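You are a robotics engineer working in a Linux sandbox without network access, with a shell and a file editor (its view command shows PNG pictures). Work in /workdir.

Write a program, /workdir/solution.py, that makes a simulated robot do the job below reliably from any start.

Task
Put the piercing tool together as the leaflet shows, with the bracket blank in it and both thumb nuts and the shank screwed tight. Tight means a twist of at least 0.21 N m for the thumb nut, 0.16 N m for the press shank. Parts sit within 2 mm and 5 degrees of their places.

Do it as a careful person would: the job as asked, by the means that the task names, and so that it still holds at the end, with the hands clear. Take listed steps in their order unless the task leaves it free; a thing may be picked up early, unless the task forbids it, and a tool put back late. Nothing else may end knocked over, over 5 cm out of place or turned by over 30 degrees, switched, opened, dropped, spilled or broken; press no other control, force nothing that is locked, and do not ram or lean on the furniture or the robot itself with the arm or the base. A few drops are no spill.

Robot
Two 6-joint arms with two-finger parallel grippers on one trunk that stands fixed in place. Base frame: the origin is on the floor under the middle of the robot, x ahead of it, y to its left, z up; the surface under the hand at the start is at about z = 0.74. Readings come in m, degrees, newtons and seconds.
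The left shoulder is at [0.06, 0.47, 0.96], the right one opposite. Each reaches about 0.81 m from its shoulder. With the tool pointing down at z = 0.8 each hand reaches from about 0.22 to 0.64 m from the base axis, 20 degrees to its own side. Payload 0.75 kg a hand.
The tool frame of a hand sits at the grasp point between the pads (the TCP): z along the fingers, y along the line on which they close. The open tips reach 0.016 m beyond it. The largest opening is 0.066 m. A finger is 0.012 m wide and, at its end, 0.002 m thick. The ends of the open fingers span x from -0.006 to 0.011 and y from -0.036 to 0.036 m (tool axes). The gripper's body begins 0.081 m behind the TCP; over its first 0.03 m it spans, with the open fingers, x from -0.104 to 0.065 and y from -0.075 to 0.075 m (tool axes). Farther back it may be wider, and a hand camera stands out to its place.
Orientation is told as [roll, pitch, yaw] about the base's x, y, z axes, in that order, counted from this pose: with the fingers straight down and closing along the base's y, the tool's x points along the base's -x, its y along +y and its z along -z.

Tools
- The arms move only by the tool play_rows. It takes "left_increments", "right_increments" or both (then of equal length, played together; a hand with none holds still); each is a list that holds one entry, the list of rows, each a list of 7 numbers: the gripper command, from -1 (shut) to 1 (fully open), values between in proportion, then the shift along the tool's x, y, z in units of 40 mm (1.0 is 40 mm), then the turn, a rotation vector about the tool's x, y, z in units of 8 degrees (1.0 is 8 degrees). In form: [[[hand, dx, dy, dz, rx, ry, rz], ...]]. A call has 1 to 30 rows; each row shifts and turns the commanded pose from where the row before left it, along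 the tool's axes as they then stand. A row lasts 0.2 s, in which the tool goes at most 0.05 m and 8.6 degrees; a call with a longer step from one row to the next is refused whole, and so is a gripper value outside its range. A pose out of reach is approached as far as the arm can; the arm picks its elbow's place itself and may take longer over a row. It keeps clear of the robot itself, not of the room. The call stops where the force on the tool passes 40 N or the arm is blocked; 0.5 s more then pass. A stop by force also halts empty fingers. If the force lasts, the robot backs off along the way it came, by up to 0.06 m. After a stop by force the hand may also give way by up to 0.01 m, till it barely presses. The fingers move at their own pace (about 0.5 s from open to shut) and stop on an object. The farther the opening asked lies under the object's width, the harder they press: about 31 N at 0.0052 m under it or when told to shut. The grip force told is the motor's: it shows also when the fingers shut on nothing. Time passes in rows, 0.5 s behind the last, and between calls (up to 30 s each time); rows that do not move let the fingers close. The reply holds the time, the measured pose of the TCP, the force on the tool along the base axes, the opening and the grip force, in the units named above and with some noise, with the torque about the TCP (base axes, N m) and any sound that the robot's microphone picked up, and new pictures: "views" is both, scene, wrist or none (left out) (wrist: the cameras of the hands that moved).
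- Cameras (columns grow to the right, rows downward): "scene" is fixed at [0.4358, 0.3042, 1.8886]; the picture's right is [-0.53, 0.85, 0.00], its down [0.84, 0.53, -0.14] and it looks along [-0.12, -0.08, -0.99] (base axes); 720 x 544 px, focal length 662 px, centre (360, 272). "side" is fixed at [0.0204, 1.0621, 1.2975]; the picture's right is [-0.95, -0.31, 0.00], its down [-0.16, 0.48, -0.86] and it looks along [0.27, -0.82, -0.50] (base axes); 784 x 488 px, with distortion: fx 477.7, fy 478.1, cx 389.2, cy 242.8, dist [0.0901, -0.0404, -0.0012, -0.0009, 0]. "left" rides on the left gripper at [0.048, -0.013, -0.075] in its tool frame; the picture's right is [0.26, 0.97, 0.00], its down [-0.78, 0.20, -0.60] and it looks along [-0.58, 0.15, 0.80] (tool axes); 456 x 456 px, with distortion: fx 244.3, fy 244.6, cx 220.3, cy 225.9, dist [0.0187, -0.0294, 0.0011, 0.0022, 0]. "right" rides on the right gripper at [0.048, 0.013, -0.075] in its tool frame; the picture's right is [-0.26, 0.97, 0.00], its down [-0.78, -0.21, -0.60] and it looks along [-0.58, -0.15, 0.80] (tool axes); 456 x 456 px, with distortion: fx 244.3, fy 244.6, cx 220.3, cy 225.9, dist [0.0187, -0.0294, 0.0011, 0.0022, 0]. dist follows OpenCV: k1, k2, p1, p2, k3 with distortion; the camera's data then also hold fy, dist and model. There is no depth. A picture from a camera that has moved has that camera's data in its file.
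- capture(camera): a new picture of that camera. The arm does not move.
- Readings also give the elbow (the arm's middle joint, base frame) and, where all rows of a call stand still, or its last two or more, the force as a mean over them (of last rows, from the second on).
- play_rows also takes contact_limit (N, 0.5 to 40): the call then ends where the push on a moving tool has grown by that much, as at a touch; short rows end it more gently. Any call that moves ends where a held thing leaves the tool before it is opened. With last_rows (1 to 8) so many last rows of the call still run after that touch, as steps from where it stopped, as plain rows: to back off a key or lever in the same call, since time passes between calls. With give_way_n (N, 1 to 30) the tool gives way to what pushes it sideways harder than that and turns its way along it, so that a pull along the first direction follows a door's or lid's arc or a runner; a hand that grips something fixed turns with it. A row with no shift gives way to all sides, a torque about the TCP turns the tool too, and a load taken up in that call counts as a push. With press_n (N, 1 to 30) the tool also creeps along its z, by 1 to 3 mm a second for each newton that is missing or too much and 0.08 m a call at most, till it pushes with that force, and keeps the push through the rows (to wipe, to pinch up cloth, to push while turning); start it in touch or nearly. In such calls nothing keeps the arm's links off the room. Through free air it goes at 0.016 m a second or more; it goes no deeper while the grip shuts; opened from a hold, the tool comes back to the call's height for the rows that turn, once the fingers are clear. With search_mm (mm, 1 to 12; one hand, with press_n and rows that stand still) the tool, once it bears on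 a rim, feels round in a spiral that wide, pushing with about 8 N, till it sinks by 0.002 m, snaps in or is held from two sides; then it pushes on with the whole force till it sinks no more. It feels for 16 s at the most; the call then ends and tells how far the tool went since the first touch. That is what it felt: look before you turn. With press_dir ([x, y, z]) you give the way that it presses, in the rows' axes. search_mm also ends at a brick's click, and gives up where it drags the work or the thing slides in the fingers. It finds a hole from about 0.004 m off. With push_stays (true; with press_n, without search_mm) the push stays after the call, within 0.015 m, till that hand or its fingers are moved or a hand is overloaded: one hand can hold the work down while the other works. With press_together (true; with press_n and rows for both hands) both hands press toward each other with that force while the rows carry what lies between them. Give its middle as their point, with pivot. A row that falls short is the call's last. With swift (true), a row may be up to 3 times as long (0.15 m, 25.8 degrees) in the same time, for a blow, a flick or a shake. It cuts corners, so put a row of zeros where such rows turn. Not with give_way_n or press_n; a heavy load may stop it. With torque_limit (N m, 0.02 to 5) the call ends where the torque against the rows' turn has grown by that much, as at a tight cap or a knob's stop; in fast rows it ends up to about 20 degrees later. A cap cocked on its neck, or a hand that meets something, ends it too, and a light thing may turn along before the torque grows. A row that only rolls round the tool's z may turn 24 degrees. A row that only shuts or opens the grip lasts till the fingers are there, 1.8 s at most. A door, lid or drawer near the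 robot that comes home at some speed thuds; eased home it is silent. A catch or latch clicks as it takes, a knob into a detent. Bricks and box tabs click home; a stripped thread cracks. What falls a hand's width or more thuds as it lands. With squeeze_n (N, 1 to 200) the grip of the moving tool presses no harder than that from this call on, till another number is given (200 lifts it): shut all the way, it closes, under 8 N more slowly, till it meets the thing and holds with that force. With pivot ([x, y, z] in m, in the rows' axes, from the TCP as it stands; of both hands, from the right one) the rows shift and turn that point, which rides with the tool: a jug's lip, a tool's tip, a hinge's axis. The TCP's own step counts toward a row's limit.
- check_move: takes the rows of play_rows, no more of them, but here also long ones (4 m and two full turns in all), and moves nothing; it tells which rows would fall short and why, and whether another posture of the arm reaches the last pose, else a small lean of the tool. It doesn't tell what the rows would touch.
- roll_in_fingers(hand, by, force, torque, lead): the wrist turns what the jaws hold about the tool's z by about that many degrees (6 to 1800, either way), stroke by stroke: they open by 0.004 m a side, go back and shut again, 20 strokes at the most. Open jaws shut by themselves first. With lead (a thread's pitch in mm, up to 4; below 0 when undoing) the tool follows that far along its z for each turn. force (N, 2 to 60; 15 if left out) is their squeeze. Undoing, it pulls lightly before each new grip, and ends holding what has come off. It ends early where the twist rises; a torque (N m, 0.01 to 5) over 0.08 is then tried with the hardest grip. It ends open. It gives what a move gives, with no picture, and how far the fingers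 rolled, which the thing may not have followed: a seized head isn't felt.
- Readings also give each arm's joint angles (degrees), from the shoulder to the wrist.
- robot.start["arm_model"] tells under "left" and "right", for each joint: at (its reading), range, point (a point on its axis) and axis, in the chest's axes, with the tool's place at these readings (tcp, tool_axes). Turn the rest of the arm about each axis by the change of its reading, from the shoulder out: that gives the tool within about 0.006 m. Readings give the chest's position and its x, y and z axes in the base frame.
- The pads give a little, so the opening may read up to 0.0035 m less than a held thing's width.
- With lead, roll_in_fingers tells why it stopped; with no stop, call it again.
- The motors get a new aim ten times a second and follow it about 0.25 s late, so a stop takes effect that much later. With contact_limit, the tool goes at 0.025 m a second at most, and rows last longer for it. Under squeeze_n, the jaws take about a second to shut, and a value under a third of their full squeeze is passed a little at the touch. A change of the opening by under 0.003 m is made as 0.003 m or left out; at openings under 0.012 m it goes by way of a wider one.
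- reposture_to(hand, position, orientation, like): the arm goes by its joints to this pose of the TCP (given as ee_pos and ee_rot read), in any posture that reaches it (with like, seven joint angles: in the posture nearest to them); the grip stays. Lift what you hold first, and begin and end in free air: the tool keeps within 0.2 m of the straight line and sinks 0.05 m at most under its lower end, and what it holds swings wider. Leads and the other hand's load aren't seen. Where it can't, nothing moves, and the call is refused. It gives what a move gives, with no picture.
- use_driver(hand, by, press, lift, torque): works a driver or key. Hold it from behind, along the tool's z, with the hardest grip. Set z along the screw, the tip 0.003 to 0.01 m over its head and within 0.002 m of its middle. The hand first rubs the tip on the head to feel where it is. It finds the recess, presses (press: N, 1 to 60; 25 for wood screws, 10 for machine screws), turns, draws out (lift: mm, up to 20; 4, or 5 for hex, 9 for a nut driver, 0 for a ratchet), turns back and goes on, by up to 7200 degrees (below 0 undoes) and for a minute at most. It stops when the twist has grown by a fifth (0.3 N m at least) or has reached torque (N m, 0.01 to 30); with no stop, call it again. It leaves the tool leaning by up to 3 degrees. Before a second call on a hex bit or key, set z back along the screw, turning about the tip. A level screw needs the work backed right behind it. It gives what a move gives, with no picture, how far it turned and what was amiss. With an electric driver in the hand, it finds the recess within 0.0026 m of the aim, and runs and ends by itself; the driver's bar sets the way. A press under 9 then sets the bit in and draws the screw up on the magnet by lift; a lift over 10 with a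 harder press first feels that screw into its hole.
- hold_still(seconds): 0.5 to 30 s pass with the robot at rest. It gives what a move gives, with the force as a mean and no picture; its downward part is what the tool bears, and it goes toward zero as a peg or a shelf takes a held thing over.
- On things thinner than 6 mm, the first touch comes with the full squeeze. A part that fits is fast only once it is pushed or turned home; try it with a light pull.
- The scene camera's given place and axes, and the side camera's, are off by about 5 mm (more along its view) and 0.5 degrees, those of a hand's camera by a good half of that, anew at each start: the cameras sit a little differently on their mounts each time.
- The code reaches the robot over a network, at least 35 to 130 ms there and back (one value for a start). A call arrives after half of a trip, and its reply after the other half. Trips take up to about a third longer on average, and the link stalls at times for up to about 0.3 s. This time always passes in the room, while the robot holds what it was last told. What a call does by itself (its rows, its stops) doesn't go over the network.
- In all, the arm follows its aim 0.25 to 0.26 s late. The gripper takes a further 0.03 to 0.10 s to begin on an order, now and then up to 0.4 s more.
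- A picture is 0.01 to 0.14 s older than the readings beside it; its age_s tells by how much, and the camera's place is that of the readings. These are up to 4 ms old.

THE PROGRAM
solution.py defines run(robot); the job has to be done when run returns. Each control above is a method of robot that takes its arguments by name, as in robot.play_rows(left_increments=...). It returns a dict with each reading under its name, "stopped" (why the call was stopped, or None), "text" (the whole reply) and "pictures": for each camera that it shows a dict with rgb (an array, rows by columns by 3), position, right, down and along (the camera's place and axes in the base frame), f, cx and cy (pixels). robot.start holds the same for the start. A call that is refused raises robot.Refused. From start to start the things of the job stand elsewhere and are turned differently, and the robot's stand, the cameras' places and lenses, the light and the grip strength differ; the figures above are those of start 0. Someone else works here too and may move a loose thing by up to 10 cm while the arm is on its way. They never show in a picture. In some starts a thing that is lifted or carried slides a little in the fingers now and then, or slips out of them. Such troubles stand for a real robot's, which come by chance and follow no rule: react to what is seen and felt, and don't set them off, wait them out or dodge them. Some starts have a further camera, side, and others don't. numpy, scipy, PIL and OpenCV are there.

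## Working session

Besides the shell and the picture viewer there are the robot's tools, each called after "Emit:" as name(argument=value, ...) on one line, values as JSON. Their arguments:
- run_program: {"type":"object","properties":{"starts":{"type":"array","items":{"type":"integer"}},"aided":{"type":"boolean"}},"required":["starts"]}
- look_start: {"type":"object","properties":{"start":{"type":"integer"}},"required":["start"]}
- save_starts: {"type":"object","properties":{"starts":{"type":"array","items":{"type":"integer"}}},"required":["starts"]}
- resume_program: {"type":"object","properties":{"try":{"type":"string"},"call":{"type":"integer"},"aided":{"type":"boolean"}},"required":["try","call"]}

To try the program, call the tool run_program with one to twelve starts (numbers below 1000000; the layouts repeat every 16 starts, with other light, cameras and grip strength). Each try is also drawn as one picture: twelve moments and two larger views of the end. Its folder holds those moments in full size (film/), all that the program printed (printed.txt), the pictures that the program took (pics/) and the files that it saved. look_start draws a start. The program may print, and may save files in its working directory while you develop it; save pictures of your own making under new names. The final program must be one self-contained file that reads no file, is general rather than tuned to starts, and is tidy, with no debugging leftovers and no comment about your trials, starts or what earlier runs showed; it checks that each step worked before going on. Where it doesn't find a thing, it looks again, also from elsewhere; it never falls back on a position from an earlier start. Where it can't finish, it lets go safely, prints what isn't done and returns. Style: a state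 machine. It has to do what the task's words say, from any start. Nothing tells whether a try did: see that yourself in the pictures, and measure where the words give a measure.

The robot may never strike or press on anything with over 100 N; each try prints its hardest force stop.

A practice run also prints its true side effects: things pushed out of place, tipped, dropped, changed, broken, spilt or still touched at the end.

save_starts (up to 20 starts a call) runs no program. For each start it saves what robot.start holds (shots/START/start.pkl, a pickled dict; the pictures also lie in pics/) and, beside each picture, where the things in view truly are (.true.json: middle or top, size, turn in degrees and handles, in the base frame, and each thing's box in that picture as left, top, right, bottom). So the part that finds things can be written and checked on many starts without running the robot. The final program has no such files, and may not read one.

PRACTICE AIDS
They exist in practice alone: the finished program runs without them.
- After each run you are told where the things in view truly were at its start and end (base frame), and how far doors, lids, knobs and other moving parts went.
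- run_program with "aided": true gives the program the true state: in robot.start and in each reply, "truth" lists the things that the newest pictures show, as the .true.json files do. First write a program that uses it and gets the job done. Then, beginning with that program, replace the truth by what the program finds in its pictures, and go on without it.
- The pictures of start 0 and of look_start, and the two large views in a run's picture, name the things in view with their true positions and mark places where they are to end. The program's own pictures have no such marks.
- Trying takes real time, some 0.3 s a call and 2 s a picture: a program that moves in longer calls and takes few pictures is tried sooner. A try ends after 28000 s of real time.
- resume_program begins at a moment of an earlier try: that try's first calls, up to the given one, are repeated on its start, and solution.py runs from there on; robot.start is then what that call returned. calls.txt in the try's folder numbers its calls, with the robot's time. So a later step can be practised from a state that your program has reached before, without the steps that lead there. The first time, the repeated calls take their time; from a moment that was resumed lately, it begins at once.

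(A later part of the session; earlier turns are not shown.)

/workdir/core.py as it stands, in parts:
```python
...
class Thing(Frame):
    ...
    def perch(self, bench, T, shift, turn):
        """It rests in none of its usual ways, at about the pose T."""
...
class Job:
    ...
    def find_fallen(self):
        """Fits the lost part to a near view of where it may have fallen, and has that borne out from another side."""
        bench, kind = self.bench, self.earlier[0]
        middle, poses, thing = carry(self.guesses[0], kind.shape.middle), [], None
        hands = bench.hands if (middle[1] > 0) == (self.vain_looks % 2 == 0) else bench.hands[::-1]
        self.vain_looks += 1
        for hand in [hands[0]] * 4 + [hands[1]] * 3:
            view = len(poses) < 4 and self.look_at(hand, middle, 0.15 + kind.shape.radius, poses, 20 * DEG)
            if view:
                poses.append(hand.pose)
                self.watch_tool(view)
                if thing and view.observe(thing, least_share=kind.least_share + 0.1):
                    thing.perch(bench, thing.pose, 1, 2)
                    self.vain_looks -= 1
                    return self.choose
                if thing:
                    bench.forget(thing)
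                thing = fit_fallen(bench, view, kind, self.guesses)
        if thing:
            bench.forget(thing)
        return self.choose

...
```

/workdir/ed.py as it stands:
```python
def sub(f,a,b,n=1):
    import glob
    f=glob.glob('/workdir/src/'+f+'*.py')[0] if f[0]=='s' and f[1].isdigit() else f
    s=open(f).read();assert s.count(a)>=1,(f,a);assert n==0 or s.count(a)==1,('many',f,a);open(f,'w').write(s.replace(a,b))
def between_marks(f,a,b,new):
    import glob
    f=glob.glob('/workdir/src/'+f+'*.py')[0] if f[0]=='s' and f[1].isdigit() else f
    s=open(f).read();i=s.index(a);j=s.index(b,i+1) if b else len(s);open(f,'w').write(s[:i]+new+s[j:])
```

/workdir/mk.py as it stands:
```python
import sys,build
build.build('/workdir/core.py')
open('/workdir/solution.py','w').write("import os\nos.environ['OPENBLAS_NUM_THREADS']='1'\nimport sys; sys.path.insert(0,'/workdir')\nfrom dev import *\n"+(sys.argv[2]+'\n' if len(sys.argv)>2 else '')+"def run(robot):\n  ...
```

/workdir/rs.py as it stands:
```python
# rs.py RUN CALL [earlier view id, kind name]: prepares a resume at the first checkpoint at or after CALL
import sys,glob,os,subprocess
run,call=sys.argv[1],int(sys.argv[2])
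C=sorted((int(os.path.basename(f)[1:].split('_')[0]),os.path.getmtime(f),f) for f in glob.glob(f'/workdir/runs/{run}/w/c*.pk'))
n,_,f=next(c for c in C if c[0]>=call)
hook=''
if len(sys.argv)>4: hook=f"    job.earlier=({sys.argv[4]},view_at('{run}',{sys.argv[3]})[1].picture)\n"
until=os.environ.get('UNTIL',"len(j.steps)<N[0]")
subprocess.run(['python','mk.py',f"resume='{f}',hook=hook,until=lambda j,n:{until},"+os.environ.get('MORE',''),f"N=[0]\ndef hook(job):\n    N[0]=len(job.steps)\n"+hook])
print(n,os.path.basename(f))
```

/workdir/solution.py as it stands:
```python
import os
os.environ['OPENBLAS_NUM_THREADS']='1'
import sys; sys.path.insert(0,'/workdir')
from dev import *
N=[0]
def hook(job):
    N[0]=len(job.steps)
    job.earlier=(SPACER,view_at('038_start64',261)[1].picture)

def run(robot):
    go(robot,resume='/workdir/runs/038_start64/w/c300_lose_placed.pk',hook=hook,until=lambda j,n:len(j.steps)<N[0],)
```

Emit:
resume_program(try="038_start64", call=300, aided=true)

```text
start 64: the program ran to its end; ended at 2638 s after 1573 calls; force stops 0; side effects: ds shank on the floor; picture: runs/040_start64/film.png
truly, at the start (base frame, m): die plate middle [0.278, 0.358, 0.759], turned -97.0 degrees; bracket blank middle [0.284, 0.63, 0.75], turned 57.0 degrees; punch plate middle [0.507, 0.517, 0.745], turned 135.0 degrees; top plate middle [0.487, -0.025, 0.753], turned 98.0 degrees; die bush middle [0.469, 0.119, 0.747], turned 13.0 degrees; brass spacer middle [0.205, 0.263, 0.75], turned -64.0 degrees; die spring middle [0.226, 0.194, 0.759], turned -12.0 degrees; piercing punch middle [0.392, -0.214, 0.745], turned -134.0 degrees; die bush middle [0.378, 0.321, 0.747], turned 148.0 degrees; brass spacer middle [0.458, 0.281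, 0.75], turned 44.0 degrees; die spring middle [0.215, 0.401, 0.759], turned -71.0 degrees; piercing punch middle [0.327, -0.165, 0.745], turned 175.0 degrees; thumb nut middle [0.301, -0.044, 0.747], turned 138.0 degrees; thumb nut middle [0.294, -0.249, 0.747], turned -115.0 degrees; press shank middle [0.284, 0.074, 0.753], turned 13.0 degrees; leaflet middle [0.613, 0.202, 0.883], turned -89.0 degrees
truly, at the end (base frame, m): die plate middle [0.386, 0.156, 0.777], turned 90.0 degrees; bracket blank middle [0.386, 0.155, 0.782], turned -90.0 degrees; punch plate middle [0.507, 0.517, 0.745], turned 135.0 degrees; top plate middle [0.487, -0.025, 0.753], turned 98.0 degrees; die bush middle [0.39, 0.086, 0.774], turned 132.0 degrees; brass spacer middle [0.205, 0.263, 0.75], turned -64.0 degrees; die spring middle [0.226, 0.194, 0.759], turned -12.0 degrees; piercing punch middle [0.392, -0.214, 0.745], turned -134.0 degrees; die bush middle [0.386, 0.197, 0.765], turned 137.0 degrees; brass spacer middle [0.301, 0.082, 0.75], turned -129.0 degrees; die spring middle [0.215, 0.401, 0.759], turned -71.0 degrees; piercing punch middle [0.327, -0.165, 0.745], turned 175.0 degrees; thumb nut middle [0.301, -0.044, 0.747], turned 138.0 degrees; thumb nut middle [0.294, -0.249, 0.747], turned -115.0 degrees; press shank middle [0.374, 0.741, 0.014], turned 178.0 degrees
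[567] Trouble: the brass spacer on the right does not go in
[820] Trouble: the brass spacer on the right does not go in
[1071] Trouble: the brass spacer on the right does not go in
[1338] Trouble: the brass spacer on the right does not go in
[1602] Trouble: the brass spacer on the right does not go in
[1857] Trouble: the brass spacer on the right does not go in
[1873] Not done: brass spacer on the right, brass spacer on the left, die spr
end report brass spacer on the right calls 1873 t 2638 cpu 76
```

```bash
cd /workdir; grep  "STATE\|fallen\|plan\|survey\|PRINT" runs/040_start64/log.txt | grep -v "line_up\|insert\|back_off\|push_home" | cut -c1-150 | head -30; echo; grep -n "survey" runs/038_start64/log.txt | grep shank | cut -c1-220 | head
```

```text
[300 0s] STATE lose_placed brass spacer on the right cpu 1
[300 0s] STATE choose brass spacer on the right cpu 1
[304 581s]    fallen304 brass spacer 100 0.6s [17.4 42.6 27.8]t0 [18.6 46.5 15.8]t30 [18.6 46.5 15.8]t30
[304 581s] STATE find_fallen brass spacer on the right cpu 2
[306 589s]    fitfallen306 4.0s [16.7 42.1 27.2]t1
[308 600s] STATE choose brass spacer on the right cpu 7
[312 610s]    survey312 0.5s +  - 
[312 610s]    plan spacer(209,266) left lean -10 cost 2.0 stop None
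[312 610s]    plan spacer~1 z28(429,143) left lean -0 cost 0.8 stop None
[312 610s] STATE pick brass spacer on the right cpu 8
[319 624s] STATE take brass spacer on the right cpu 9
[325 630s] STATE lift brass spacer on the right cpu 9
[327 632s] STATE bring brass spacer on the right cpu 9
[567 928s] PRINT Trouble: the brass spacer on the right does not go in
[567 928s] STATE recover brass spacer on the right cpu 18
[570 931s] STATE set_down brass spacer on the right cpu 19
[579 943s] STATE choose brass spacer on the right cpu 19
[583 952s]    survey583 0.5s +  - 
[583 952s]    plan spacer(209,266) left lean -10 cost 2.0 stop None
[583 952s]    plan spacer(304,62) left lean -0 cost 0.8 stop None
[583 952s] STATE pick brass spacer on the right cpu 21
[590 967s] STATE take brass spacer on the right cpu 22
[595 973s] STATE lift brass spacer on the right cpu 22
[597 975s] STATE bring brass spacer on the right cpu 23
[820 1256s] PRINT Trouble: the brass spacer on the right does not go in
[820 1256s] STATE recover brass spacer on the right cpu 31
[823 1259s] STATE set_down brass spacer on the right cpu 32
[832 1272s] STATE choose brass spacer on the right cpu 32
[836 1280s]    survey836 0.4s +  - 
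[836 1280s]    plan spacer(209,266) left lean -10 cost 2.0 stop None

5:[6 13s]    survey6 5.8s + leaflet(615,205,-89) base(392,154,-90) top plate(490,-23,97) punch plate(507,517,135) die plate(281,358,83) block(387,-67,90) blank(285,630,58) shank/(287,75,-166) nut(298,-247) nut(304,-41) s
28:[25 88s]    survey25 5.0s + top plate(492,-21,99) punch plate(507,523,135) die plate(282,361,84) block(391,-65,90) blank(284,633,58) shank/(287,78,-166) nut(302,-247) nut(305,-40) spacer(463,285) die spring(217,404) b
121:[88 210s]    survey88 0.5s +  - shank/(287,78,-166)
```

View /workdir/runs/040_start64/film.png

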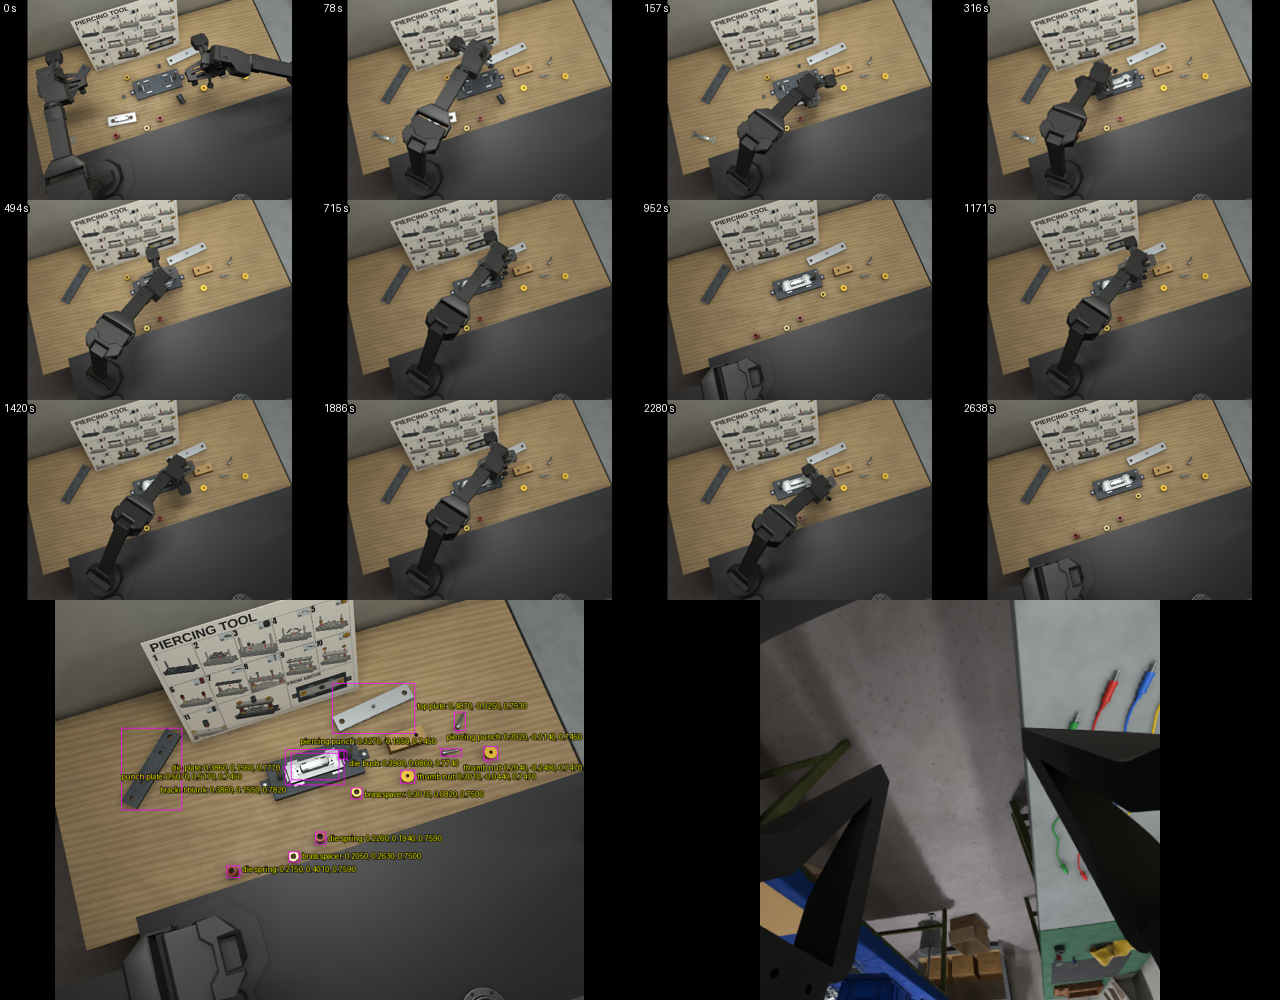

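```bash
cd /workdir && sed -n 29,121p runs/038_start64/log.txt | grep "STATE\|DROP\|LANDED\|PRINT\|reply\|shank" | cut -c1-170 | head -30; python rs.py 038_start64 102 88 BUSH
```

```text
[28 102s] STATE choose die plate cpu 16
[31 111s] STATE pick die plate cpu 18
[36 123s] STATE take die plate cpu 19
[41 128s] STATE lift die plate cpu 19
[43 130s] STATE bring die plate cpu 19
[44 137s] DROP die plate row 23/30 [-43.1 -22.  202.9]
[46 139s]    reply play_rows ['heard: thud']
[46 139s] PRINT Trouble: dropped
[46 139s] STATE recover die plate cpu 20
[47 140s]    reply play_rows ['heard: thud, thud']
[49 141s] STATE choose die plate cpu 20
[51 147s] LANDED die plate [ 18.5 -78.4  18.9] t0
[51 147s] STATE pick die plate cpu 22
[54 158s]    see54 press shank False 0.15 n257 d2.4 [ 5.2  2.2 -0.1  0.  -0.  -8.4]
[56 161s] STATE take die plate cpu 23
[61 166s] STATE lift die plate cpu 23
[63 168s] STATE bring die plate cpu 24
[65 177s] STATE line_up die plate cpu 24
[72 183s] STATE insert die plate cpu 24
[76 187s] STATE push_home die plate cpu 25
[81 196s] STATE release die plate cpu 25
[84 198s] STATE check die plate cpu 25
[86 203s] STATE choose die bush on the right cpu 25
[88 210s]    survey88 0.5s +  - shank/(287,78,-166)
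104 c104_recover.pk
```

Emit:
resume_program(try="038_start64", call=104, aided=true)

```text
start 64: the program ran to its end; ended at 419 s after 105 calls; force stops 0; side effects: ds shank on the floor; picture: runs/041_start64/film.png
truly, at the start (base frame, m): die plate middle [0.278, 0.358, 0.759], turned -97.0 degrees; bracket blank middle [0.284, 0.63, 0.75], turned 57.0 degrees; punch plate middle [0.507, 0.517, 0.745], turned 135.0 degrees; top plate middle [0.487, -0.025, 0.753], turned 98.0 degrees; die bush middle [0.469, 0.119, 0.747], turned 13.0 degrees; brass spacer middle [0.205, 0.263, 0.75], turned -64.0 degrees; die spring middle [0.226, 0.194, 0.759], turned -12.0 degrees; piercing punch middle [0.392, -0.214, 0.745], turned -134.0 degrees; die bush middle [0.378, 0.321, 0.747], turned 148.0 degrees; brass spacer middle [0.458, 0.281, 0.75], turned 44.0 degrees; die spring middle [0.215, 0.401, 0.759], turned -71.0 degrees; piercing punch middle [0.327, -0.165, 0.745], turned 175.0 degrees; thumb nut middle [0.301, -0.044, 0.747], turned 138.0 degrees; thumb nut middle [0.294, -0.249, 0.747], turned -115.0 degrees; press shank middle [0.284, 0.074, 0.753], turned 13.0 degrees; leaflet middle [0.613, 0.202, 0.883], turned -89.0 degrees
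truly, at the end (base frame, m): 
[150] Trouble: the die bush is not seen in the fingers
end choose die bush on the left calls 209 t 419 cpu 16
```

```bash
cd /workdir && grep -v "move\|see.* base\|see.* die plate\|truth" runs/041_start64/log.txt | cut -c1-150 | head -70
```

```text
[104 0s] STATE recover die bush on the right cpu 1
[106 242s]    grip l 23.0 -> 23.1 0.1 
[110 246s] STATE check die bush on the right cpu 1
[112 250s]    see112 die bush True 0.57 n96 d1.6 [ 1.  -0.1 -0.  -0.   0.2  0. ]
[114 256s]    see114 die bush True 0.73 n115 d1.7 JUMP [-2.3  0.9  3.3 -0.4 -4.8  0. ]
[116 260s]    see116 die bush True 0.65 n78 d1.7 JUMP [ 0.8  4.6  3.   8.9  5.1 -0.1]
[116 260s] STATE take_back die bush on the right cpu 2
[117 261s]    grip l 29.0 -> 29.0 0.1 
[124 269s]    grip l 8.0 -> 7.9 0.0 
[125 270s]    grip l 23.0 -> 23.1 0.1 
[127 272s] STATE lose_placed die bush on the right cpu 2
[127 272s] STATE choose die bush on the right cpu 2
[131 280s]    fallen131 die bush 100 0.5s [62.2 -4.6 37.9]t15 [61.9 -5.1 39.9]t30 [62.2 -4.6 37.9]t75
[131 280s] STATE find_fallen die bush on the right cpu 3
[133 288s]    see133 die bush True 0.80 n123 d1.0 [ 0.1 -1.4 -1.6 -2.2  0.7  0.3]
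[133 288s]    fitfallen133 2.6s [65.1 -2.5 31.1]t7
[135 298s]    see135 die bush True 0.67 n124 d3.9 [-0.4  3.3  3.7  1.8 -0.  -0.2]
[135 298s] STATE choose die bush on the right cpu 6
[138 306s]    survey138 0.4s +  - 
[138 306s]    plan die bush(381,325) left lean 3 cost 2.5 stop None
[138 306s]    plan die bush~9 z35(385,97) left lean 6 cost 2.7 stop None
[138 306s] STATE pick die bush on the right cpu 8
[139 309s]    grip l 66.0 -> 65.8 0.0 
[141 316s]    see141 die bush True 0.59 n85 d2.0 [-0.8  1.   1.9 -0.3 -2.1 -0.3]
[141 316s]    see141 top plate True 0.95 n306 d0.7 [-0.2  0.1 -0.2 -0.   0.   0. ]
[142 318s]    grip l 25.0 -> 24.9 0.1 
[143 319s] STATE take die bush on the right cpu 8
[146 322s]    see146 die bush True 0.70 n47 d1.7 [-1.2 -0.3 -0.  -0.3 -0.2 -0. ]
[148 324s]    grip l 0.0 -> 14.5 32.6 
[148 324s] STATE lift die bush on the right cpu 8
[150 326s] PRINT Trouble: the die bush is not seen in the fingers
[150 326s] STATE recover die bush on the right cpu 8
[153 331s] STATE set_down die bush on the right cpu 9
[155 336s]    see155 die bush True 0.73 n151 d1.1 [ 0.1  0.2  2.  -0.4  5.2 -0. ]
[160 342s]    grip l 23.0 -> 22.7 0.0 
[162 344s] STATE choose die bush on the right cpu 10
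[166 353s]    survey166 0.4s +  - 
[166 353s]    plan die bush(381,325) left lean 3 cost 2.5 stop None
[166 353s]    plan die bush(304,109) left lean 3 cost 2.5 stop None
[166 353s] STATE pick die bush on the right cpu 11
[167 356s]    grip l 66.0 -> 66.0 0.1 
[170 365s]    see170 die bush False 0.00 n178 d0.2 [-0.6 -0.8 -0.   0.  -0.  -0. ]
[170 365s]    survey170 0.2s + die bush(261,196) - 
[170 365s] STATE choose die bush on the right cpu 12
[174 374s]    fallen174 die bush 0 0.4s
[174 374s]    survey174 0.4s + die bush(262,197) - 
[174 374s]    plan die bush(381,325) left lean 3 cost 2.5 stop None
[174 374s]    plan die bush(262,197) left lean 3 cost 2.5 stop None
[174 374s] STATE pick die bush on the right cpu 14
[175 377s]    grip l 66.0 -> 66.0 0.0 
[177 383s]    see177 die bush True 0.86 n177 d1.0 [-0.   0.  -0.2 -0.3 -0.3 -0. ]
[177 383s]    see177 brass spacer True 0.88 n210 d2.2 [-2.9  0.9 -0.7 -0.1 -0.1  0. ]
[178 384s]    grip l 25.0 -> 25.3 0.2 
[180 386s] STATE take die bush on the right cpu 14
[184 390s]    see184 die bush True 0.79 n241 d1.1 [-0.2 -0.1 -0.2  0.1 -0.5 -0. ]
[187 392s]    grip l 0.0 -> 14.5 32.9 
[187 392s] STATE lift die bush on the right cpu 14
[189 394s]    see189 die bush True 0.81 n154 d0.5 [ 0.5  0.2  0.1 -0.4 -0.5 -0. ]
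[189 394s] STATE bring die bush on the right cpu 14
[190 398s] STATE line_up die bush on the right cpu 14
[191 399s]    see191 die bush True 0.71 n159 d0.3 [ 0.1  0.  -0.2  0.1 -0.   0. ]
[197 404s]    see197 die bush True 0.88 n129 d0.6 [ 0.8 -0.1 -0.8  0.3  1.4  0. ]
[199 406s] STATE insert die bush on the right cpu 15
[204 412s]    see204 die bush True 0.87 n96 d0.3 [-0.5  0.   0.5 -0.1 -0.9 -0. ]
[204 412s] STATE push_home die bush on the right cpu 15
[204 412s] STATE release die bush on the right cpu 15
[205 413s]    grip l 23.0 -> 22.4 0.1 
[207 415s] STATE check die bush on the right cpu 15
[209 419s]    see209 die bush True 0.75 n98 d0.6 [-0.1  0.  -0.   0.9 -0.8 -0. ]
[209 419s] DONE die bush on the right tries 7 misses 0 strokes 0 [ 0.1 -0.2  0. ] tilt 0.1
```

```bash
cd /workdir && python - <<'EOF'
from ed import *
sub('s80','thing.perch(bench, thing.pose, 1, 2)','thing.perch(bench, thing.pose, 1.5, 3.5)')
EOF
python rs.py 038_start67 129 114 BUSH
```

```text
130 c130_recover.pk
```

Emit:
resume_program(try="038_start67", call=130, aided=true)

```text
start 67: the program ran to its end; ended at 441 s after 77 calls; force stops 0; side effects: none; picture: runs/042_start67/film.png
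truly, at the start (base frame, m): die plate middle [0.301, 0.131, 0.759], turned -122.0 degrees; bracket blank middle [0.371, 0.57, 0.75], turned 103.0 degrees; punch plate middle [0.521, 0.128, 0.745], turned -78.0 degrees; top plate middle [0.487, -0.212, 0.753], turned -94.0 degrees; die bush middle [0.548, 0.343, 0.747], turned -177.0 degrees; brass spacer middle [0.254, 0.277, 0.75], turned 62.0 degrees; die spring middle [0.492, 0.445, 0.759], turned 156.0 degrees; piercing punch middle [0.371, -0.053, 0.745], turned -71.0 degrees; die bush middle [0.326, 0.265, 0.747], turned -112.0 degrees; brass spacer middle [0.447, 0.283, 0.75], turned 70.0 degrees; die spring middle [0.401, 0.288, 0.759], turned -31.0 degrees; piercing punch middle [0.675, -0.181, 0.745], turned 8.0 degrees; thumb nut middle [0.265, -0.035, 0.747], turned 95.0 degrees; thumb nut middle [0.305, -0.171, 0.747], turned -42.0 degrees; press shank middle [0.602, -0.143, 0.753], turned 77.0 degrees; leaflet middle [0.664, 0.135, 0.883], turned -89.0 degrees
truly, at the end (base frame, m): die plate middle [0.435, 0.105, 0.777], turned -90.0 degrees; bracket blank middle [0.371, 0.57, 0.75], turned 103.0 degrees; punch plate middle [0.521, 0.128, 0.745], turned -78.0 degrees; top plate middle [0.487, -0.212, 0.753], turned -94.0 degrees; die bush middle [0.34, 0.064, 0.748], turned -97.0 degrees; brass spacer middle [0.254, 0.277, 0.75], turned 62.0 degrees; die spring middle [0.492, 0.445, 0.759], turned 156.0 degrees; piercing punch middle [0.371, -0.053, 0.745], turned -71.0 degrees; die bush middle [0.435, 0.064, 0.765], turned -170.0 degrees; brass spacer middle [0.447, 0.283, 0.75], turned 70.0 degrees; die spring middle [0.401, 0.288, 0.759], turned -31.0 degrees; piercing punch middle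 [0.675, -0.181, 0.745], turned 8.0 degrees; thumb nut middle [0.265, -0.035, 0.747], turned 95.0 degrees; thumb nut middle [0.305, -0.171, 0.747], turned -42.0 degrees; press shank middle [0.602, -0.143, 0.753], turned 77.0 degrees; leaflet middle [0.664, 0.135, 0.883], turned -89.0 degrees
end choose die bush on the left calls 207 t 441 cpu 13
```

```bash
cd /workdir && cat > lf.sh <<'EOF'
#!/bin/bash
# lf.sh RUN from to : short log
awk -v a=${2:-0} -v b=${3:-99999} '{n=substr($1,2)+0; if(n>=a&&n<=b)print}' runs/$1/log.txt | grep -v "  move\|see.* base\|see.* die plate\|truth\|roll\|mean\|STATE \(line_up\|insert\|push_home\|release\|regrip\|turn\|lift\|take \|bring\|back_off\)" | sed 's/ cpu [0-9]*//; s/ [0-9]*s\]/]/; s/   */ /g' | cut -c1-130
EOF
chmod +x lf.sh; ./lf.sh 042_start67 | head -50; python rs.py 027_start18 2193 2102 SHANK
```

```text
[130] STATE recover die bush on the right
[132] grip l 23.0 -> 23.0 0.0 
[136] STATE check die bush on the right
[138] see138 die bush True 0.52 n83 d2.8 JUMP [-2.8 2.3 -0.2 -1.1 -1.3 0. ]
[140] see140 die bush True 0.54 n129 d3.3 JUMP [ 0.7 -2.8 9.4 6.2 -10.5 0.6]
[142] see142 die bush True 0.73 n79 d1.7 JUMP [ 4.1 3.7 -5.4 1.8 5.4 0.9]
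[142] STATE take_back die bush on the right
[143] grip l 29.0 -> 29.2 0.1 
[150] grip l 8.0 -> 14.4 14.3 
[153] see153 die bush True 0.57 n171 d1.0 [ 1.4 0.1 1.4 -0.1 -4.5 0. ]
[153] STATE set_down die bush on the right
[155] see155 die bush True 0.71 n137 d3.2 JUMP [ -5.1 0.4 0.5 0.1 -18.3 0.4]
[161] grip l 23.0 -> 22.3 0.1 
[163] STATE choose die bush on the right
[167] survey167 0.2s + - 
[167] plan die bush(349,62) left lean -0 cost 2.7 stop None
[167] plan die bush(327,266) left lean -0 cost 2.8 stop None
[167] plan die bush(201,105) left lean -20 cost 8.3 stop (0, array([303., 108., 0.]))
[167] STATE pick die bush on the right
[168] grip l 66.0 -> 65.9 0.1 
[171] see171 die bush True 0.89 n152 d1.1 [-0. 0. -0.4 -0. -0.2 -0.1]
[171] see171 punch plate True 0.90 n477 d0.6 [ 1.5 -0.7 0.1 0. -0. -0.1]
[171] STATE choose die bush on the right
[175] survey175 0.2s + - 
[175] plan die bush/(340,63,-7) left lean 90 cost 17.9 stop (1, array([325., 86., 75.]))
[175] plan die bush(327,266) left lean -0 cost 2.8 stop None
[175] plan die bush(201,105) left lean -20 cost 8.3 stop (0, array([303., 130., 0.]))
[175] STATE pick die bush on the right
[176] grip l 66.0 -> 65.9 0.0 
[178] see178 die bush True 0.86 n183 d1.0 [ 0. -0. -0.3 0.1 -0.3 -0. ]
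[178] see178 brass spacer True 0.89 n28 d0.4 [-1.1 -0.6 -0. 0. 0. 0. ]
[178] see178 die spring True 0.78 n215 d1.5 [ 0.7 -0.9 -0.1 0.3 -0.4 0. ]
[179] grip l 25.0 -> 25.2 0.0 
[185] see185 die bush True 0.73 n249 d0.8 [-0.2 -0.1 0.4 -0.1 -0.2 -0. ]
[186] grip l 0.0 -> 14.8 21.2 
[188] see188 die bush True 0.96 n161 d0.9 [-1.3 0.3 0.6 -0.7 -1.2 0. ]
[190] see190 die bush True 0.74 n166 d0.4 [-0. 0.1 0.2 -0.2 0.4 0. ]
[196] see196 die bush True 0.83 n134 d0.2 [ 0.2 -0. -0.1 -0. 1. -0. ]
[201] see201 die bush True 0.87 n102 d0.3 [-0.4 0. 0.5 -0.1 -0.8 -0. ]
[203] grip l 23.0 -> 22.7 0.1 
[205] STATE check die bush on the right
[207] see207 die bush True 0.86 n94 d0.7 [-0.7 0.1 -0.2 0. -0.7 -0. ]
[207] DONE die bush on the right tries 5 misses 0 strokes 0 [-0.5 0.1 0. ] tilt 0.2
[207] STATE choose die bush on the left
2193 c2193_choose.pk
```

Emit:
resume_program(try="027_start18", call=2193, aided=true)

```text
start 18: the program ran to its end; ended at 3894 s after 469 calls; force stops 0; side effects: none; picture: runs/043_start18/film.png
truly, at the start (base frame, m): die plate middle [0.396, 0.257, 0.759], turned -103.0 degrees; bracket blank middle [0.517, 0.356, 0.75], turned -88.0 degrees; punch plate middle [0.704, 0.329, 0.745], turned 135.0 degrees; top plate middle [0.598, -0.355, 0.753], turned -25.0 degrees; die bush middle [0.616, -0.102, 0.747], turned 147.0 degrees; brass spacer middle [0.362, 0.002, 0.75], turned 46.0 degrees; die spring middle [0.525, 0.209, 0.759], turned -124.0 degrees; piercing punch middle [0.412, 0.052, 0.745], turned 74.0 degrees; die bush middle [0.352, 0.078, 0.747], turned -61.0 degrees; brass spacer middle [0.633, 0.214, 0.75], turned 27.0 degrees; die spring middle [0.618, 0.116, 0.759], turned -122.0 degrees; piercing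 punch middle [0.392, -0.176, 0.745], turned 103.0 degrees; thumb nut middle [0.444, -0.29, 0.747], turned -12.0 degrees; thumb nut middle [0.45, 0.121, 0.747], turned -177.0 degrees; press shank middle [0.396, -0.093, 0.753], turned 56.0 degrees
truly, at the end (base frame, m): die plate middle [0.535, 0.005, 0.777], turned 90.0 degrees; bracket blank middle [0.535, 0.004, 0.782], turned -89.0 degrees; punch plate middle [0.535, 0.004, 0.821], turned 90.0 degrees; top plate middle [0.536, 0.006, 0.839], turned 90.0 degrees; die bush middle [0.535, 0.046, 0.765], turned -23.0 degrees; brass spacer middle [0.536, -0.079, 0.768], turned -69.0 degrees; die spring middle [0.535, -0.079, 0.797], turned 132.0 degrees; piercing punch middle [0.536, 0.046, 0.812], turned 81.0 degrees; die bush middle [0.536, -0.037, 0.765], turned -10.0 degrees; brass spacer middle [0.535, 0.088, 0.768], turned 86.0 degrees; die spring middle [0.536, 0.089, 0.797], turned -65.0 degrees; piercing punch middle [0.536, -0.037, 0.812], turned 99.0 degrees; thumb nut middle [0.535, -0.079, 0.848], turned -139.0 degrees; thumb nut middle [0.535, 0.089, 0.848], turned -123.0 degrees; press shank middle [0.536, 0.006, 0.863], turned 103.0 degrees; leaflet middle [0.769, -0.019, 0.883], turned -89.0 degrees
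end choose ALL calls 2662 t 3894 cpu 60
```

```bash
cd /workdir && ./lf.sh 043_start18 | grep -v "  *grip\|top plate\|punch plate\|thumb nut" | head -60
```

```text
[2193] STATE choose press shank
[2197] fallen2197 press shank 100 0.6s [ 4.6 -62.4 33.7]t75 [ 3.3 -59.9 25.7]t45 [ 3.3 -59.9 25.7]t30
[2197] STATE find_fallen press shank
[2200] see2200 press shank True 0.74 n345 d0.3 [ 0.3 0. -0.7 -0. 0.8 0. ]
[2200] fitfallen2200 4.0s [ 2.4 -59.5 22.3]t52
[2202] see2202 press shank True 0.79 n318 d2.8 [-0.7 -0.2 1.2 -1. -0.9 -0.9]
[2202] STATE choose press shank
[2206] survey2206 0.5s + - 
[2206] plan shank~51 z24(472,6,-178) right lean 110 cost 29.4 stop (1, array([391., -46., 300.]))
[2206] STATE pick press shank
[2210] see2210 press shank True 0.77 n433 d0.7 [-0.7 -0.2 1.3 0. -1.5 -0.3]
[2216] see2216 press shank True 0.56 n569 d1.7 [ 0.6 -0.5 -0. 1.8 0.3 2. ]
[2221] see2221 press shank True 0.67 n498 d0.5 [ 0.1 -0.1 -0. -0.2 -0. 0.4]
[2221] STATE set_down press shank
[2223] see2223 press shank True 0.82 n498 d0.3 [ 0.1 -0.1 0.2 -0. 0.6 -0. ]
[2231] STATE choose press shank
[2235] survey2235 0.4s + - 
[2235] plan shank/(393,-44,-60) right lean 44 cost 24.2 stop (0, array([391., -46., 0.]))
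[2235] STATE pick press shank
[2240] see2240 press shank True 0.69 n656 d2.5 [-0. 0.1 0.9 -0.5 -0.2 -0. ]
[2240] see2240 bracket blank False 0.16 n388 d1.0 [-0.2 -1.7 -0. -0. -0. -2.1]
[2245] see2245 press shank True 0.66 n535 d1.7 [ 0.4 -0.7 0.5 -0.2 -0.1 -0.3]
[2248] see2248 press shank True 0.65 n496 d0.5 [ 0.3 0. -0.6 0.3 -0.3 0.2]
[2248] STATE set_down press shank
[2250] see2250 press shank True 0.75 n538 d0.3 [ 0.2 -0.1 -0.1 0.1 0.2 0.1]
[2259] STATE choose press shank
[2263] survey2263 0.3s + - 
[2263] plan shank(392,-45) left lean -32 cost 16.2 stop None
[2263] STATE pick press shank
[2268] see2268 press shank True 0.87 n524 d2.4 [-0. 0. 1.1 -0.1 0.1 0. ]
[2268] see2268 bracket blank False 0.08 n416 d1.5 [ 1.8 -3.3 0.1 0. 0. 2.7]
[2274] see2274 press shank True 0.86 n613 d1.6 [-0.4 0.3 0.7 -0.3 -0. -0. ]
[2279] see2279 press shank True 0.82 n526 d0.3 [-0.1 0. -0.2 -0.3 -0.1 0.2]
[2281] see2281 press shank True 0.78 n523 d0.1 [ 0.1 -0. 0.1 0.1 0.1 -0. ]
[2287] see2287 press shank True 0.77 n523 d0.1 [ 0. -0. 0.1 0. 0.1 -0. ]
[2303] see2303 press shank True 0.76 n528 d1.1 [ 0.2 -0.2 0.1 0.5 0.5 -0.4]
[2303] STATE start_thread press shank
[2660] STATE check press shank
[2662] see2662 press shank True 0.85 n380 d0.9 [-0.7 0.3 -2.5 -0.6 -0.3 -0. ]
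[2662] DONE press shank tries 7 misses 0 strokes 32 [-0.4 -0.2 -0. ] tilt 0.2
[2662] STATE choose 
```

```bash
cd /workdir && python mk.py "drop=(lambda j: 0.15 if j.leg.thing.kind.weight>2 else 0.55 if not j.leg.stop else 0,0.6), until=lambda j,n: len(j.steps)==1 and n=='turn'"
```

```text
(no output)
```

Emit:
run_program(starts=[83,84,85,88,89,91], aided=true)

```text
start 83: the program ran to its end; ended at 1011 s after 497 calls; force stops 0; side effects: none; picture: runs/044_start83/film.png
truly, at the start (base frame, m): die plate middle [0.301, 0.131, 0.759], turned -122.0 degrees; bracket blank middle [0.371, 0.57, 0.75], turned 103.0 degrees; punch plate middle [0.521, 0.128, 0.745], turned -78.0 degrees; top plate middle [0.487, -0.212, 0.753], turned -94.0 degrees; die bush middle [0.548, 0.343, 0.747], turned -177.0 degrees; brass spacer middle [0.254, 0.277, 0.75], turned 62.0 degrees; die spring middle [0.492, 0.445, 0.759], turned 156.0 degrees; piercing punch middle [0.371, -0.053, 0.745], turned -71.0 degrees; die bush middle [0.326, 0.265, 0.747], turned -112.0 degrees; brass spacer middle [0.447, 0.283, 0.75], turned 70.0 degrees; die spring middle [0.401, 0.288, 0.759], turned -31.0 degrees; piercing punch middle [0.675, -0.182, 0.745], turned 8.0 degrees; thumb nut middle [0.265, -0.035, 0.747], turned 95.0 degrees; thumb nut middle [0.305, -0.171, 0.747], turned -42.0 degrees; press shank middle [0.602, -0.143, 0.753], turned 77.0 degrees; leaflet middle [0.664, 0.135, 0.883], turned -89.0 degrees
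truly, at the end (base frame, m): die plate middle [0.435, 0.105, 0.777], turned -90.0 degrees; bracket blank middle [0.435, 0.105, 0.782], turned -90.0 degrees; punch plate middle [0.521, 0.128, 0.745], turned -78.0 degrees; top plate middle [0.487, -0.212, 0.753], turned -94.0 degrees; die bush middle [0.436, 0.146, 0.765], turned 136.0 degrees; brass spacer middle [0.34, 0.128, 0.75], turned -17.0 degrees; die spring middle [0.492, 0.445, 0.759], turned 156.0 degrees; piercing punch middle [0.371, -0.053, 0.745], turned -71.0 degrees; die bush middle [0.436, 0.063, 0.765], turned 172.0 degrees; brass spacer middle [0.435, 0.021, 0.768], turned -126.0 degrees; die spring middle [0.401, 0.288, 0.759], turned -31.0 degrees; piercing punch middle [0.675, -0.182, 0.745], turned 8.0 degrees; thumb nut middle [0.265, -0.035, 0.747], turned 95.0 degrees; thumb nut middle [0.305, -0.171, 0.747], turned -42.0 degrees; press shank middle [0.602, -0.143, 0.753], turned 77.0 degrees
[497] Not done: brass spacer on the left, die spring on the right, die sprin
end report brass spacer on the left calls 497 t 1011 cpu 86

start 84: the program ran to its end; ended at 2316 s after 1561 calls; force stops 0; side effects: ds shank is still touched; picture: runs/044_start84/film.png
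truly, at the start (base frame, m): die plate middle [0.368, 0.408, 0.759], turned -60.0 degrees; bracket blank middle [0.429, 0.62, 0.75], turned -165.0 degrees; punch plate middle [0.526, 0.524, 0.745], turned -90.0 degrees; top plate middle [0.582, -0.186, 0.753], turned 45.0 degrees; die bush middle [0.372, 0.192, 0.747], turned -133.0 degrees; brass spacer middle [0.339, 0.113, 0.75], turned -133.0 degrees; die spring middle [0.611, 0.393, 0.759], turned -169.0 degrees; piercing punch middle [0.451, -0.14, 0.745], turned -29.0 degrees; die bush middle [0.413, 0.061, 0.747], turned 177.0 degrees; brass spacer middle [0.389, 0.249, 0.75], turned -92.0 degrees; die spring middle [0.298, 0.552, 0.759], turned 152.0 degrees; piercing punch middle [0.431, -0.016, 0.745], turned -50.0 degrees; thumb nut middle [0.369, -0.01, 0.747], turned 167.0 degrees; thumb nut middle [0.585, 0.098, 0.747], turned -44.0 degrees; press shank middle [0.336, -0.147, 0.753], turned 72.0 degrees
truly, at the end (base frame, m): die plate middle [0.485, 0.204, 0.777], turned 90.0 degrees; bracket blank middle [0.486, 0.204, 0.782], turned -90.0 degrees; punch plate middle [0.486, 0.205, 0.821], turned -90.0 degrees; top plate middle [0.486, 0.205, 0.839], turned -90.0 degrees; die bush middle [0.485, 0.163, 0.765], turned 136.0 degrees; brass spacer middle [0.485, 0.12, 0.768], turned -115.0 degrees; die spring middle [0.485, 0.288, 0.797], turned 7.0 degrees; piercing punch middle [0.486, 0.163, 0.812], turned 114.0 degrees; die bush middle [0.485, 0.246, 0.765], turned -97.0 degrees; brass spacer middle [0.486, 0.289, 0.768], turned 115.0 degrees; die spring middle [0.485, 0.12, 0.797], turned 23.0 degrees; piercing punch middle [0.486, 0.246, 0.812], turned 88.0 degrees; thumb nut middle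 [0.485, 0.289, 0.848], turned 70.0 degrees; thumb nut middle [0.485, 0.121, 0.848], turned -48.0 degrees; press shank middle [0.486, 0.205, 0.87], turned 121.0 degrees; leaflet middle [0.719, 0.311, 0.883], turned -90.0 degrees
[122] Trouble: the die bush cannot be brought to its seat as it is held
[435] Trouble: stopped in row 4 (left hand): the held thing left the tool; t
[1228] Trouble: stopped in row 5 (left hand): the held thing left the tool; t
end turn press shank calls 1561 t 2316 cpu 183

start 85: the program ran to its end; ended at 1113 s after 661 calls; force stops 0; side effects: none; picture: runs/044_start85/film.png
truly, at the start (base frame, m): die plate middle [0.394, 0.415, 0.759], turned -179.0 degrees; bracket blank middle [0.449, 0.646, 0.75], turned -106.0 degrees; punch plate middle [0.587, 0.437, 0.745], turned -91.0 degrees; top plate middle [0.579, -0.225, 0.753], turned 102.0 degrees; die bush middle [0.306, 0.199, 0.747], turned 28.0 degrees; brass spacer middle [0.575, 0.232, 0.75], turned -73.0 degrees; die spring middle [0.402, 0.251, 0.759], turned 43.0 degrees; piercing punch middle [0.577, 0.139, 0.745], turned -141.0 degrees; die bush middle [0.457, 0.315, 0.747], turned -17.0 degrees; brass spacer middle [0.495, 0.411, 0.75], turned 127.0 degrees; die spring middle [0.511, 0.345, 0.759], turned -114.0 degrees; piercing punch middle [0.374, 0.032, 0.745], turned 17.0 degrees; thumb nut middle [0.378, -0.128, 0.747], turned 144.0 degrees; thumb nut middle [0.485, -0.255, 0.747], turned -152.0 degrees; press shank middle [0.408, -0.287, 0.753], turned 12.0 degrees; leaflet middle [0.714, 0.155, 0.883], turned -90.0 degrees
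truly, at the end (base frame, m): die plate middle [0.485, 0.154, 0.777], turned -90.0 degrees; bracket blank middle [0.485, 0.154, 0.782], turned -90.0 degrees; punch plate middle [0.587, 0.437, 0.745], turned -91.0 degrees; top plate middle [0.579, -0.225, 0.753], turned 102.0 degrees; die bush middle [0.485, 0.196, 0.765], turned 118.0 degrees; brass spacer middle [0.485, 0.07, 0.768], turned 24.0 degrees; die spring middle [0.485, 0.07, 0.797], turned -2.0 degrees; piercing punch middle [0.577, 0.139, 0.745], turned -141.0 degrees; die bush middle [0.485, 0.113, 0.765], turned -168.0 degrees; brass spacer middle [0.486, 0.239, 0.768], turned 127.0 degrees; die spring middle [0.593, -0.025, 0.751], turned -175.0 degrees; piercing punch middle [0.374, 0.032, 0.745], turned 17.0 degrees; thumb nut middle [0.378, -0.128, 0.747], turned 144.0 degrees; thumb nut middle [0.485, -0.255, 0.747], turned -152.0 degrees; press shank middle [0.408, -0.287, 0.753], turned 12.0 degrees
[661] Not done: die spring on the left, punch plate, piercing punch on the r
end report die spring on the left calls 661 t 1113 cpu 65

start 88: the program ran to its end; ended at 901 s after 408 calls; force stops 0; side effects: none; picture: runs/044_start88/film.png
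truly, at the start (base frame, m): die plate middle [0.289, 0.289, 0.759], turned 82.0 degrees; bracket blank middle [0.366, 0.445, 0.75], turned 168.0 degrees; punch plate middle [0.514, 0.378, 0.745], turned -75.0 degrees; top plate middle [0.617, -0.261, 0.753], turned 31.0 degrees; die bush middle [0.527, 0.248, 0.747], turned -102.0 degrees; brass spacer middle [0.259, 0.147, 0.75], turned -173.0 degrees; die spring middle [0.247, 0.454, 0.759], turned -144.0 degrees; piercing punch middle [0.49, 0.056, 0.745], turned 162.0 degrees; die bush middle [0.546, 0.023, 0.747], turned 97.0 degrees; brass spacer middle [0.375, 0.279, 0.75], turned -105.0 degrees; die spring middle [0.624, 0.444, 0.759], turned 118.0 degrees; piercing punch middle [0.293, 0.077, 0.745], turned -57.0 degrees; thumb nut middle [0.545, 0.15, 0.747], turned 170.0 degrees; thumb nut middle [0.416, -0.356, 0.747], turned -58.0 degrees; press shank middle [0.412, -0.255, 0.753], turned -47.0 degrees; leaflet middle [0.665, 0.129, 0.883], turned -92.0 degrees
truly, at the end (base frame, m): 
[138] Trouble: the piercing punch is not seen in the fingers
[408] Not done: bracket blank, brass spacer on the right, brass spacer on th
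end report bracket blank calls 408 t 901 cpu 135

start 89: the program ran to its end; ended at 1309 s after 641 calls; force stops 1, the hardest at 41 N; side effects: none; picture: runs/044_start89/film.png
truly, at the start (base frame, m): die plate middle [0.267, -0.016, 0.759], turned -94.0 degrees; bracket blank middle [0.375, 0.532, 0.75], turned -13.0 degrees; punch plate middle [0.457, 0.372, 0.745], turned -163.0 degrees; top plate middle [0.497, -0.042, 0.753], turned -103.0 degrees; die bush middle [0.387, -0.04, 0.747], turned -1.0 degrees; brass spacer middle [0.344, -0.057, 0.75], turned 93.0 degrees; die spring middle [0.424, 0.282, 0.759], turned 134.0 degrees; piercing punch middle [0.587, -0.169, 0.745], turned -74.0 degrees; die bush middle [0.463, 0.458, 0.747], turned -76.0 degrees; brass spacer middle [0.302, 0.23, 0.75], turned 16.0 degrees; die spring middle [0.509, 0.258, 0.759], turned 116.0 degrees; piercing punch middle [0.323, 0.126, 0.745], turned -166.0 degrees; thumb nut middle [0.438, -0.21, 0.747], turned -170.0 degrees; thumb nut middle [0.332, -0.187, 0.747], turned -101.0 degrees; press shank middle [0.685, -0.217, 0.753], turned -66.0 degrees; leaflet middle [0.664, 0.105, 0.883], turned -90.0 degrees
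truly, at the end (base frame, m): die plate middle [0.436, 0.105, 0.777], turned -90.0 degrees; bracket blank middle [0.375, 0.532, 0.75], turned -13.0 degrees; punch plate middle [0.457, 0.372, 0.745], turned -163.0 degrees; top plate middle [0.497, -0.042, 0.753], turned -103.0 degrees; die bush middle [0.343, 0.063, 0.747], turned -167.0 degrees; brass spacer middle [0.344, -0.057, 0.75], turned 93.0 degrees; die spring middle [0.424, 0.282, 0.759], turned 134.0 degrees; piercing punch middle [0.587, -0.169, 0.745], turned -74.0 degrees; die bush middle [0.436, 0.064, 0.765], turned -96.0 degrees; brass spacer middle [0.302, 0.23, 0.75], turned 16.0 degrees; die spring middle [0.509, 0.258, 0.759], turned 116.0 degrees; piercing punch middle [0.323, 0.126, 0.745], turned -166.0 degrees; thumb nut middle [0.438, -0.21, 0.747], turned -170.0 degrees; thumb nut middle [0.332, -0.187, 0.747], turned -101.0 degrees; press shank middle [0.685, -0.217, 0.753], turned -66.0 degrees
[625] Trouble: the die bush on the right does not go in
[641] Not done: die bush on the right, die bush on the left, bracket blank, 
end report die bush on the right calls 641 t 1309 cpu 147

start 91: the program ran to its end; ended at 2151 s after 1394 calls; force stops 0; side effects: ds shank is still touched; picture: runs/044_start91/film.png
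truly, at the start (base frame, m): die plate middle [0.354, 0.383, 0.759], turned 85.0 degrees; bracket blank middle [0.346, 0.558, 0.75], turned 20.0 degrees; punch plate middle [0.559, 0.385, 0.745], turned 62.0 degrees; top plate middle [0.638, -0.258, 0.753], turned 128.0 degrees; die bush middle [0.435, 0.302, 0.747], turned -76.0 degrees; brass spacer middle [0.609, 0.073, 0.75], turned -166.0 degrees; die spring middle [0.301, 0.1, 0.759], turned 126.0 degrees; piercing punch middle [0.367, 0.099, 0.745], turned 134.0 degrees; die bush middle [0.605, 0.128, 0.747], turned 6.0 degrees; brass spacer middle [0.324, 0.185, 0.75], turned -12.0 degrees; die spring middle [0.427, 0.432, 0.759], turned 114.0 degrees; piercing punch middle [0.409, 0.023, 0.745], turned -156.0 degrees; thumb nut middle [0.379, 0.278, 0.747], turned 33.0 degrees; thumb nut middle [0.403, -0.041, 0.747], turned -172.0 degrees; press shank middle [0.346, -0.043, 0.753], turned 104.0 degrees; leaflet middle [0.714, 0.155, 0.883], turned -90.0 degrees
truly, at the end (base frame, m): die plate middle [0.486, 0.154, 0.777], turned -90.0 degrees; bracket blank middle [0.485, 0.155, 0.782], turned -91.0 degrees; punch plate middle [0.486, 0.154, 0.821], turned 90.0 degrees; top plate middle [0.485, 0.155, 0.839], turned -90.0 degrees; die bush middle [0.486, 0.113, 0.765], turned 117.0 degrees; brass spacer middle [0.485, 0.071, 0.768], turned -97.0 degrees; die spring middle [0.485, 0.071, 0.797], turned -114.0 degrees; piercing punch middle [0.486, 0.196, 0.812], turned 97.0 degrees; die bush middle [0.486, 0.196, 0.765], turned 171.0 degrees; brass spacer middle [0.485, 0.239, 0.768], turned 128.0 degrees; die spring middle [0.485, 0.238, 0.797], turned -98.0 degrees; piercing punch middle [0.485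, 0.113, 0.812], turned -92.0 degrees; thumb nut middle [0.485, 0.071, 0.848], turned -164.0 degrees; thumb nut middle [0.485, 0.239, 0.848], turned 163.0 degrees; press shank middle [0.485, 0.155, 0.87], turned 33.0 degrees; leaflet middle [0.714, 0.155, 0.883], turned -90.0 degrees
end turn press shank calls 1394 t 2151 cpu 135
```

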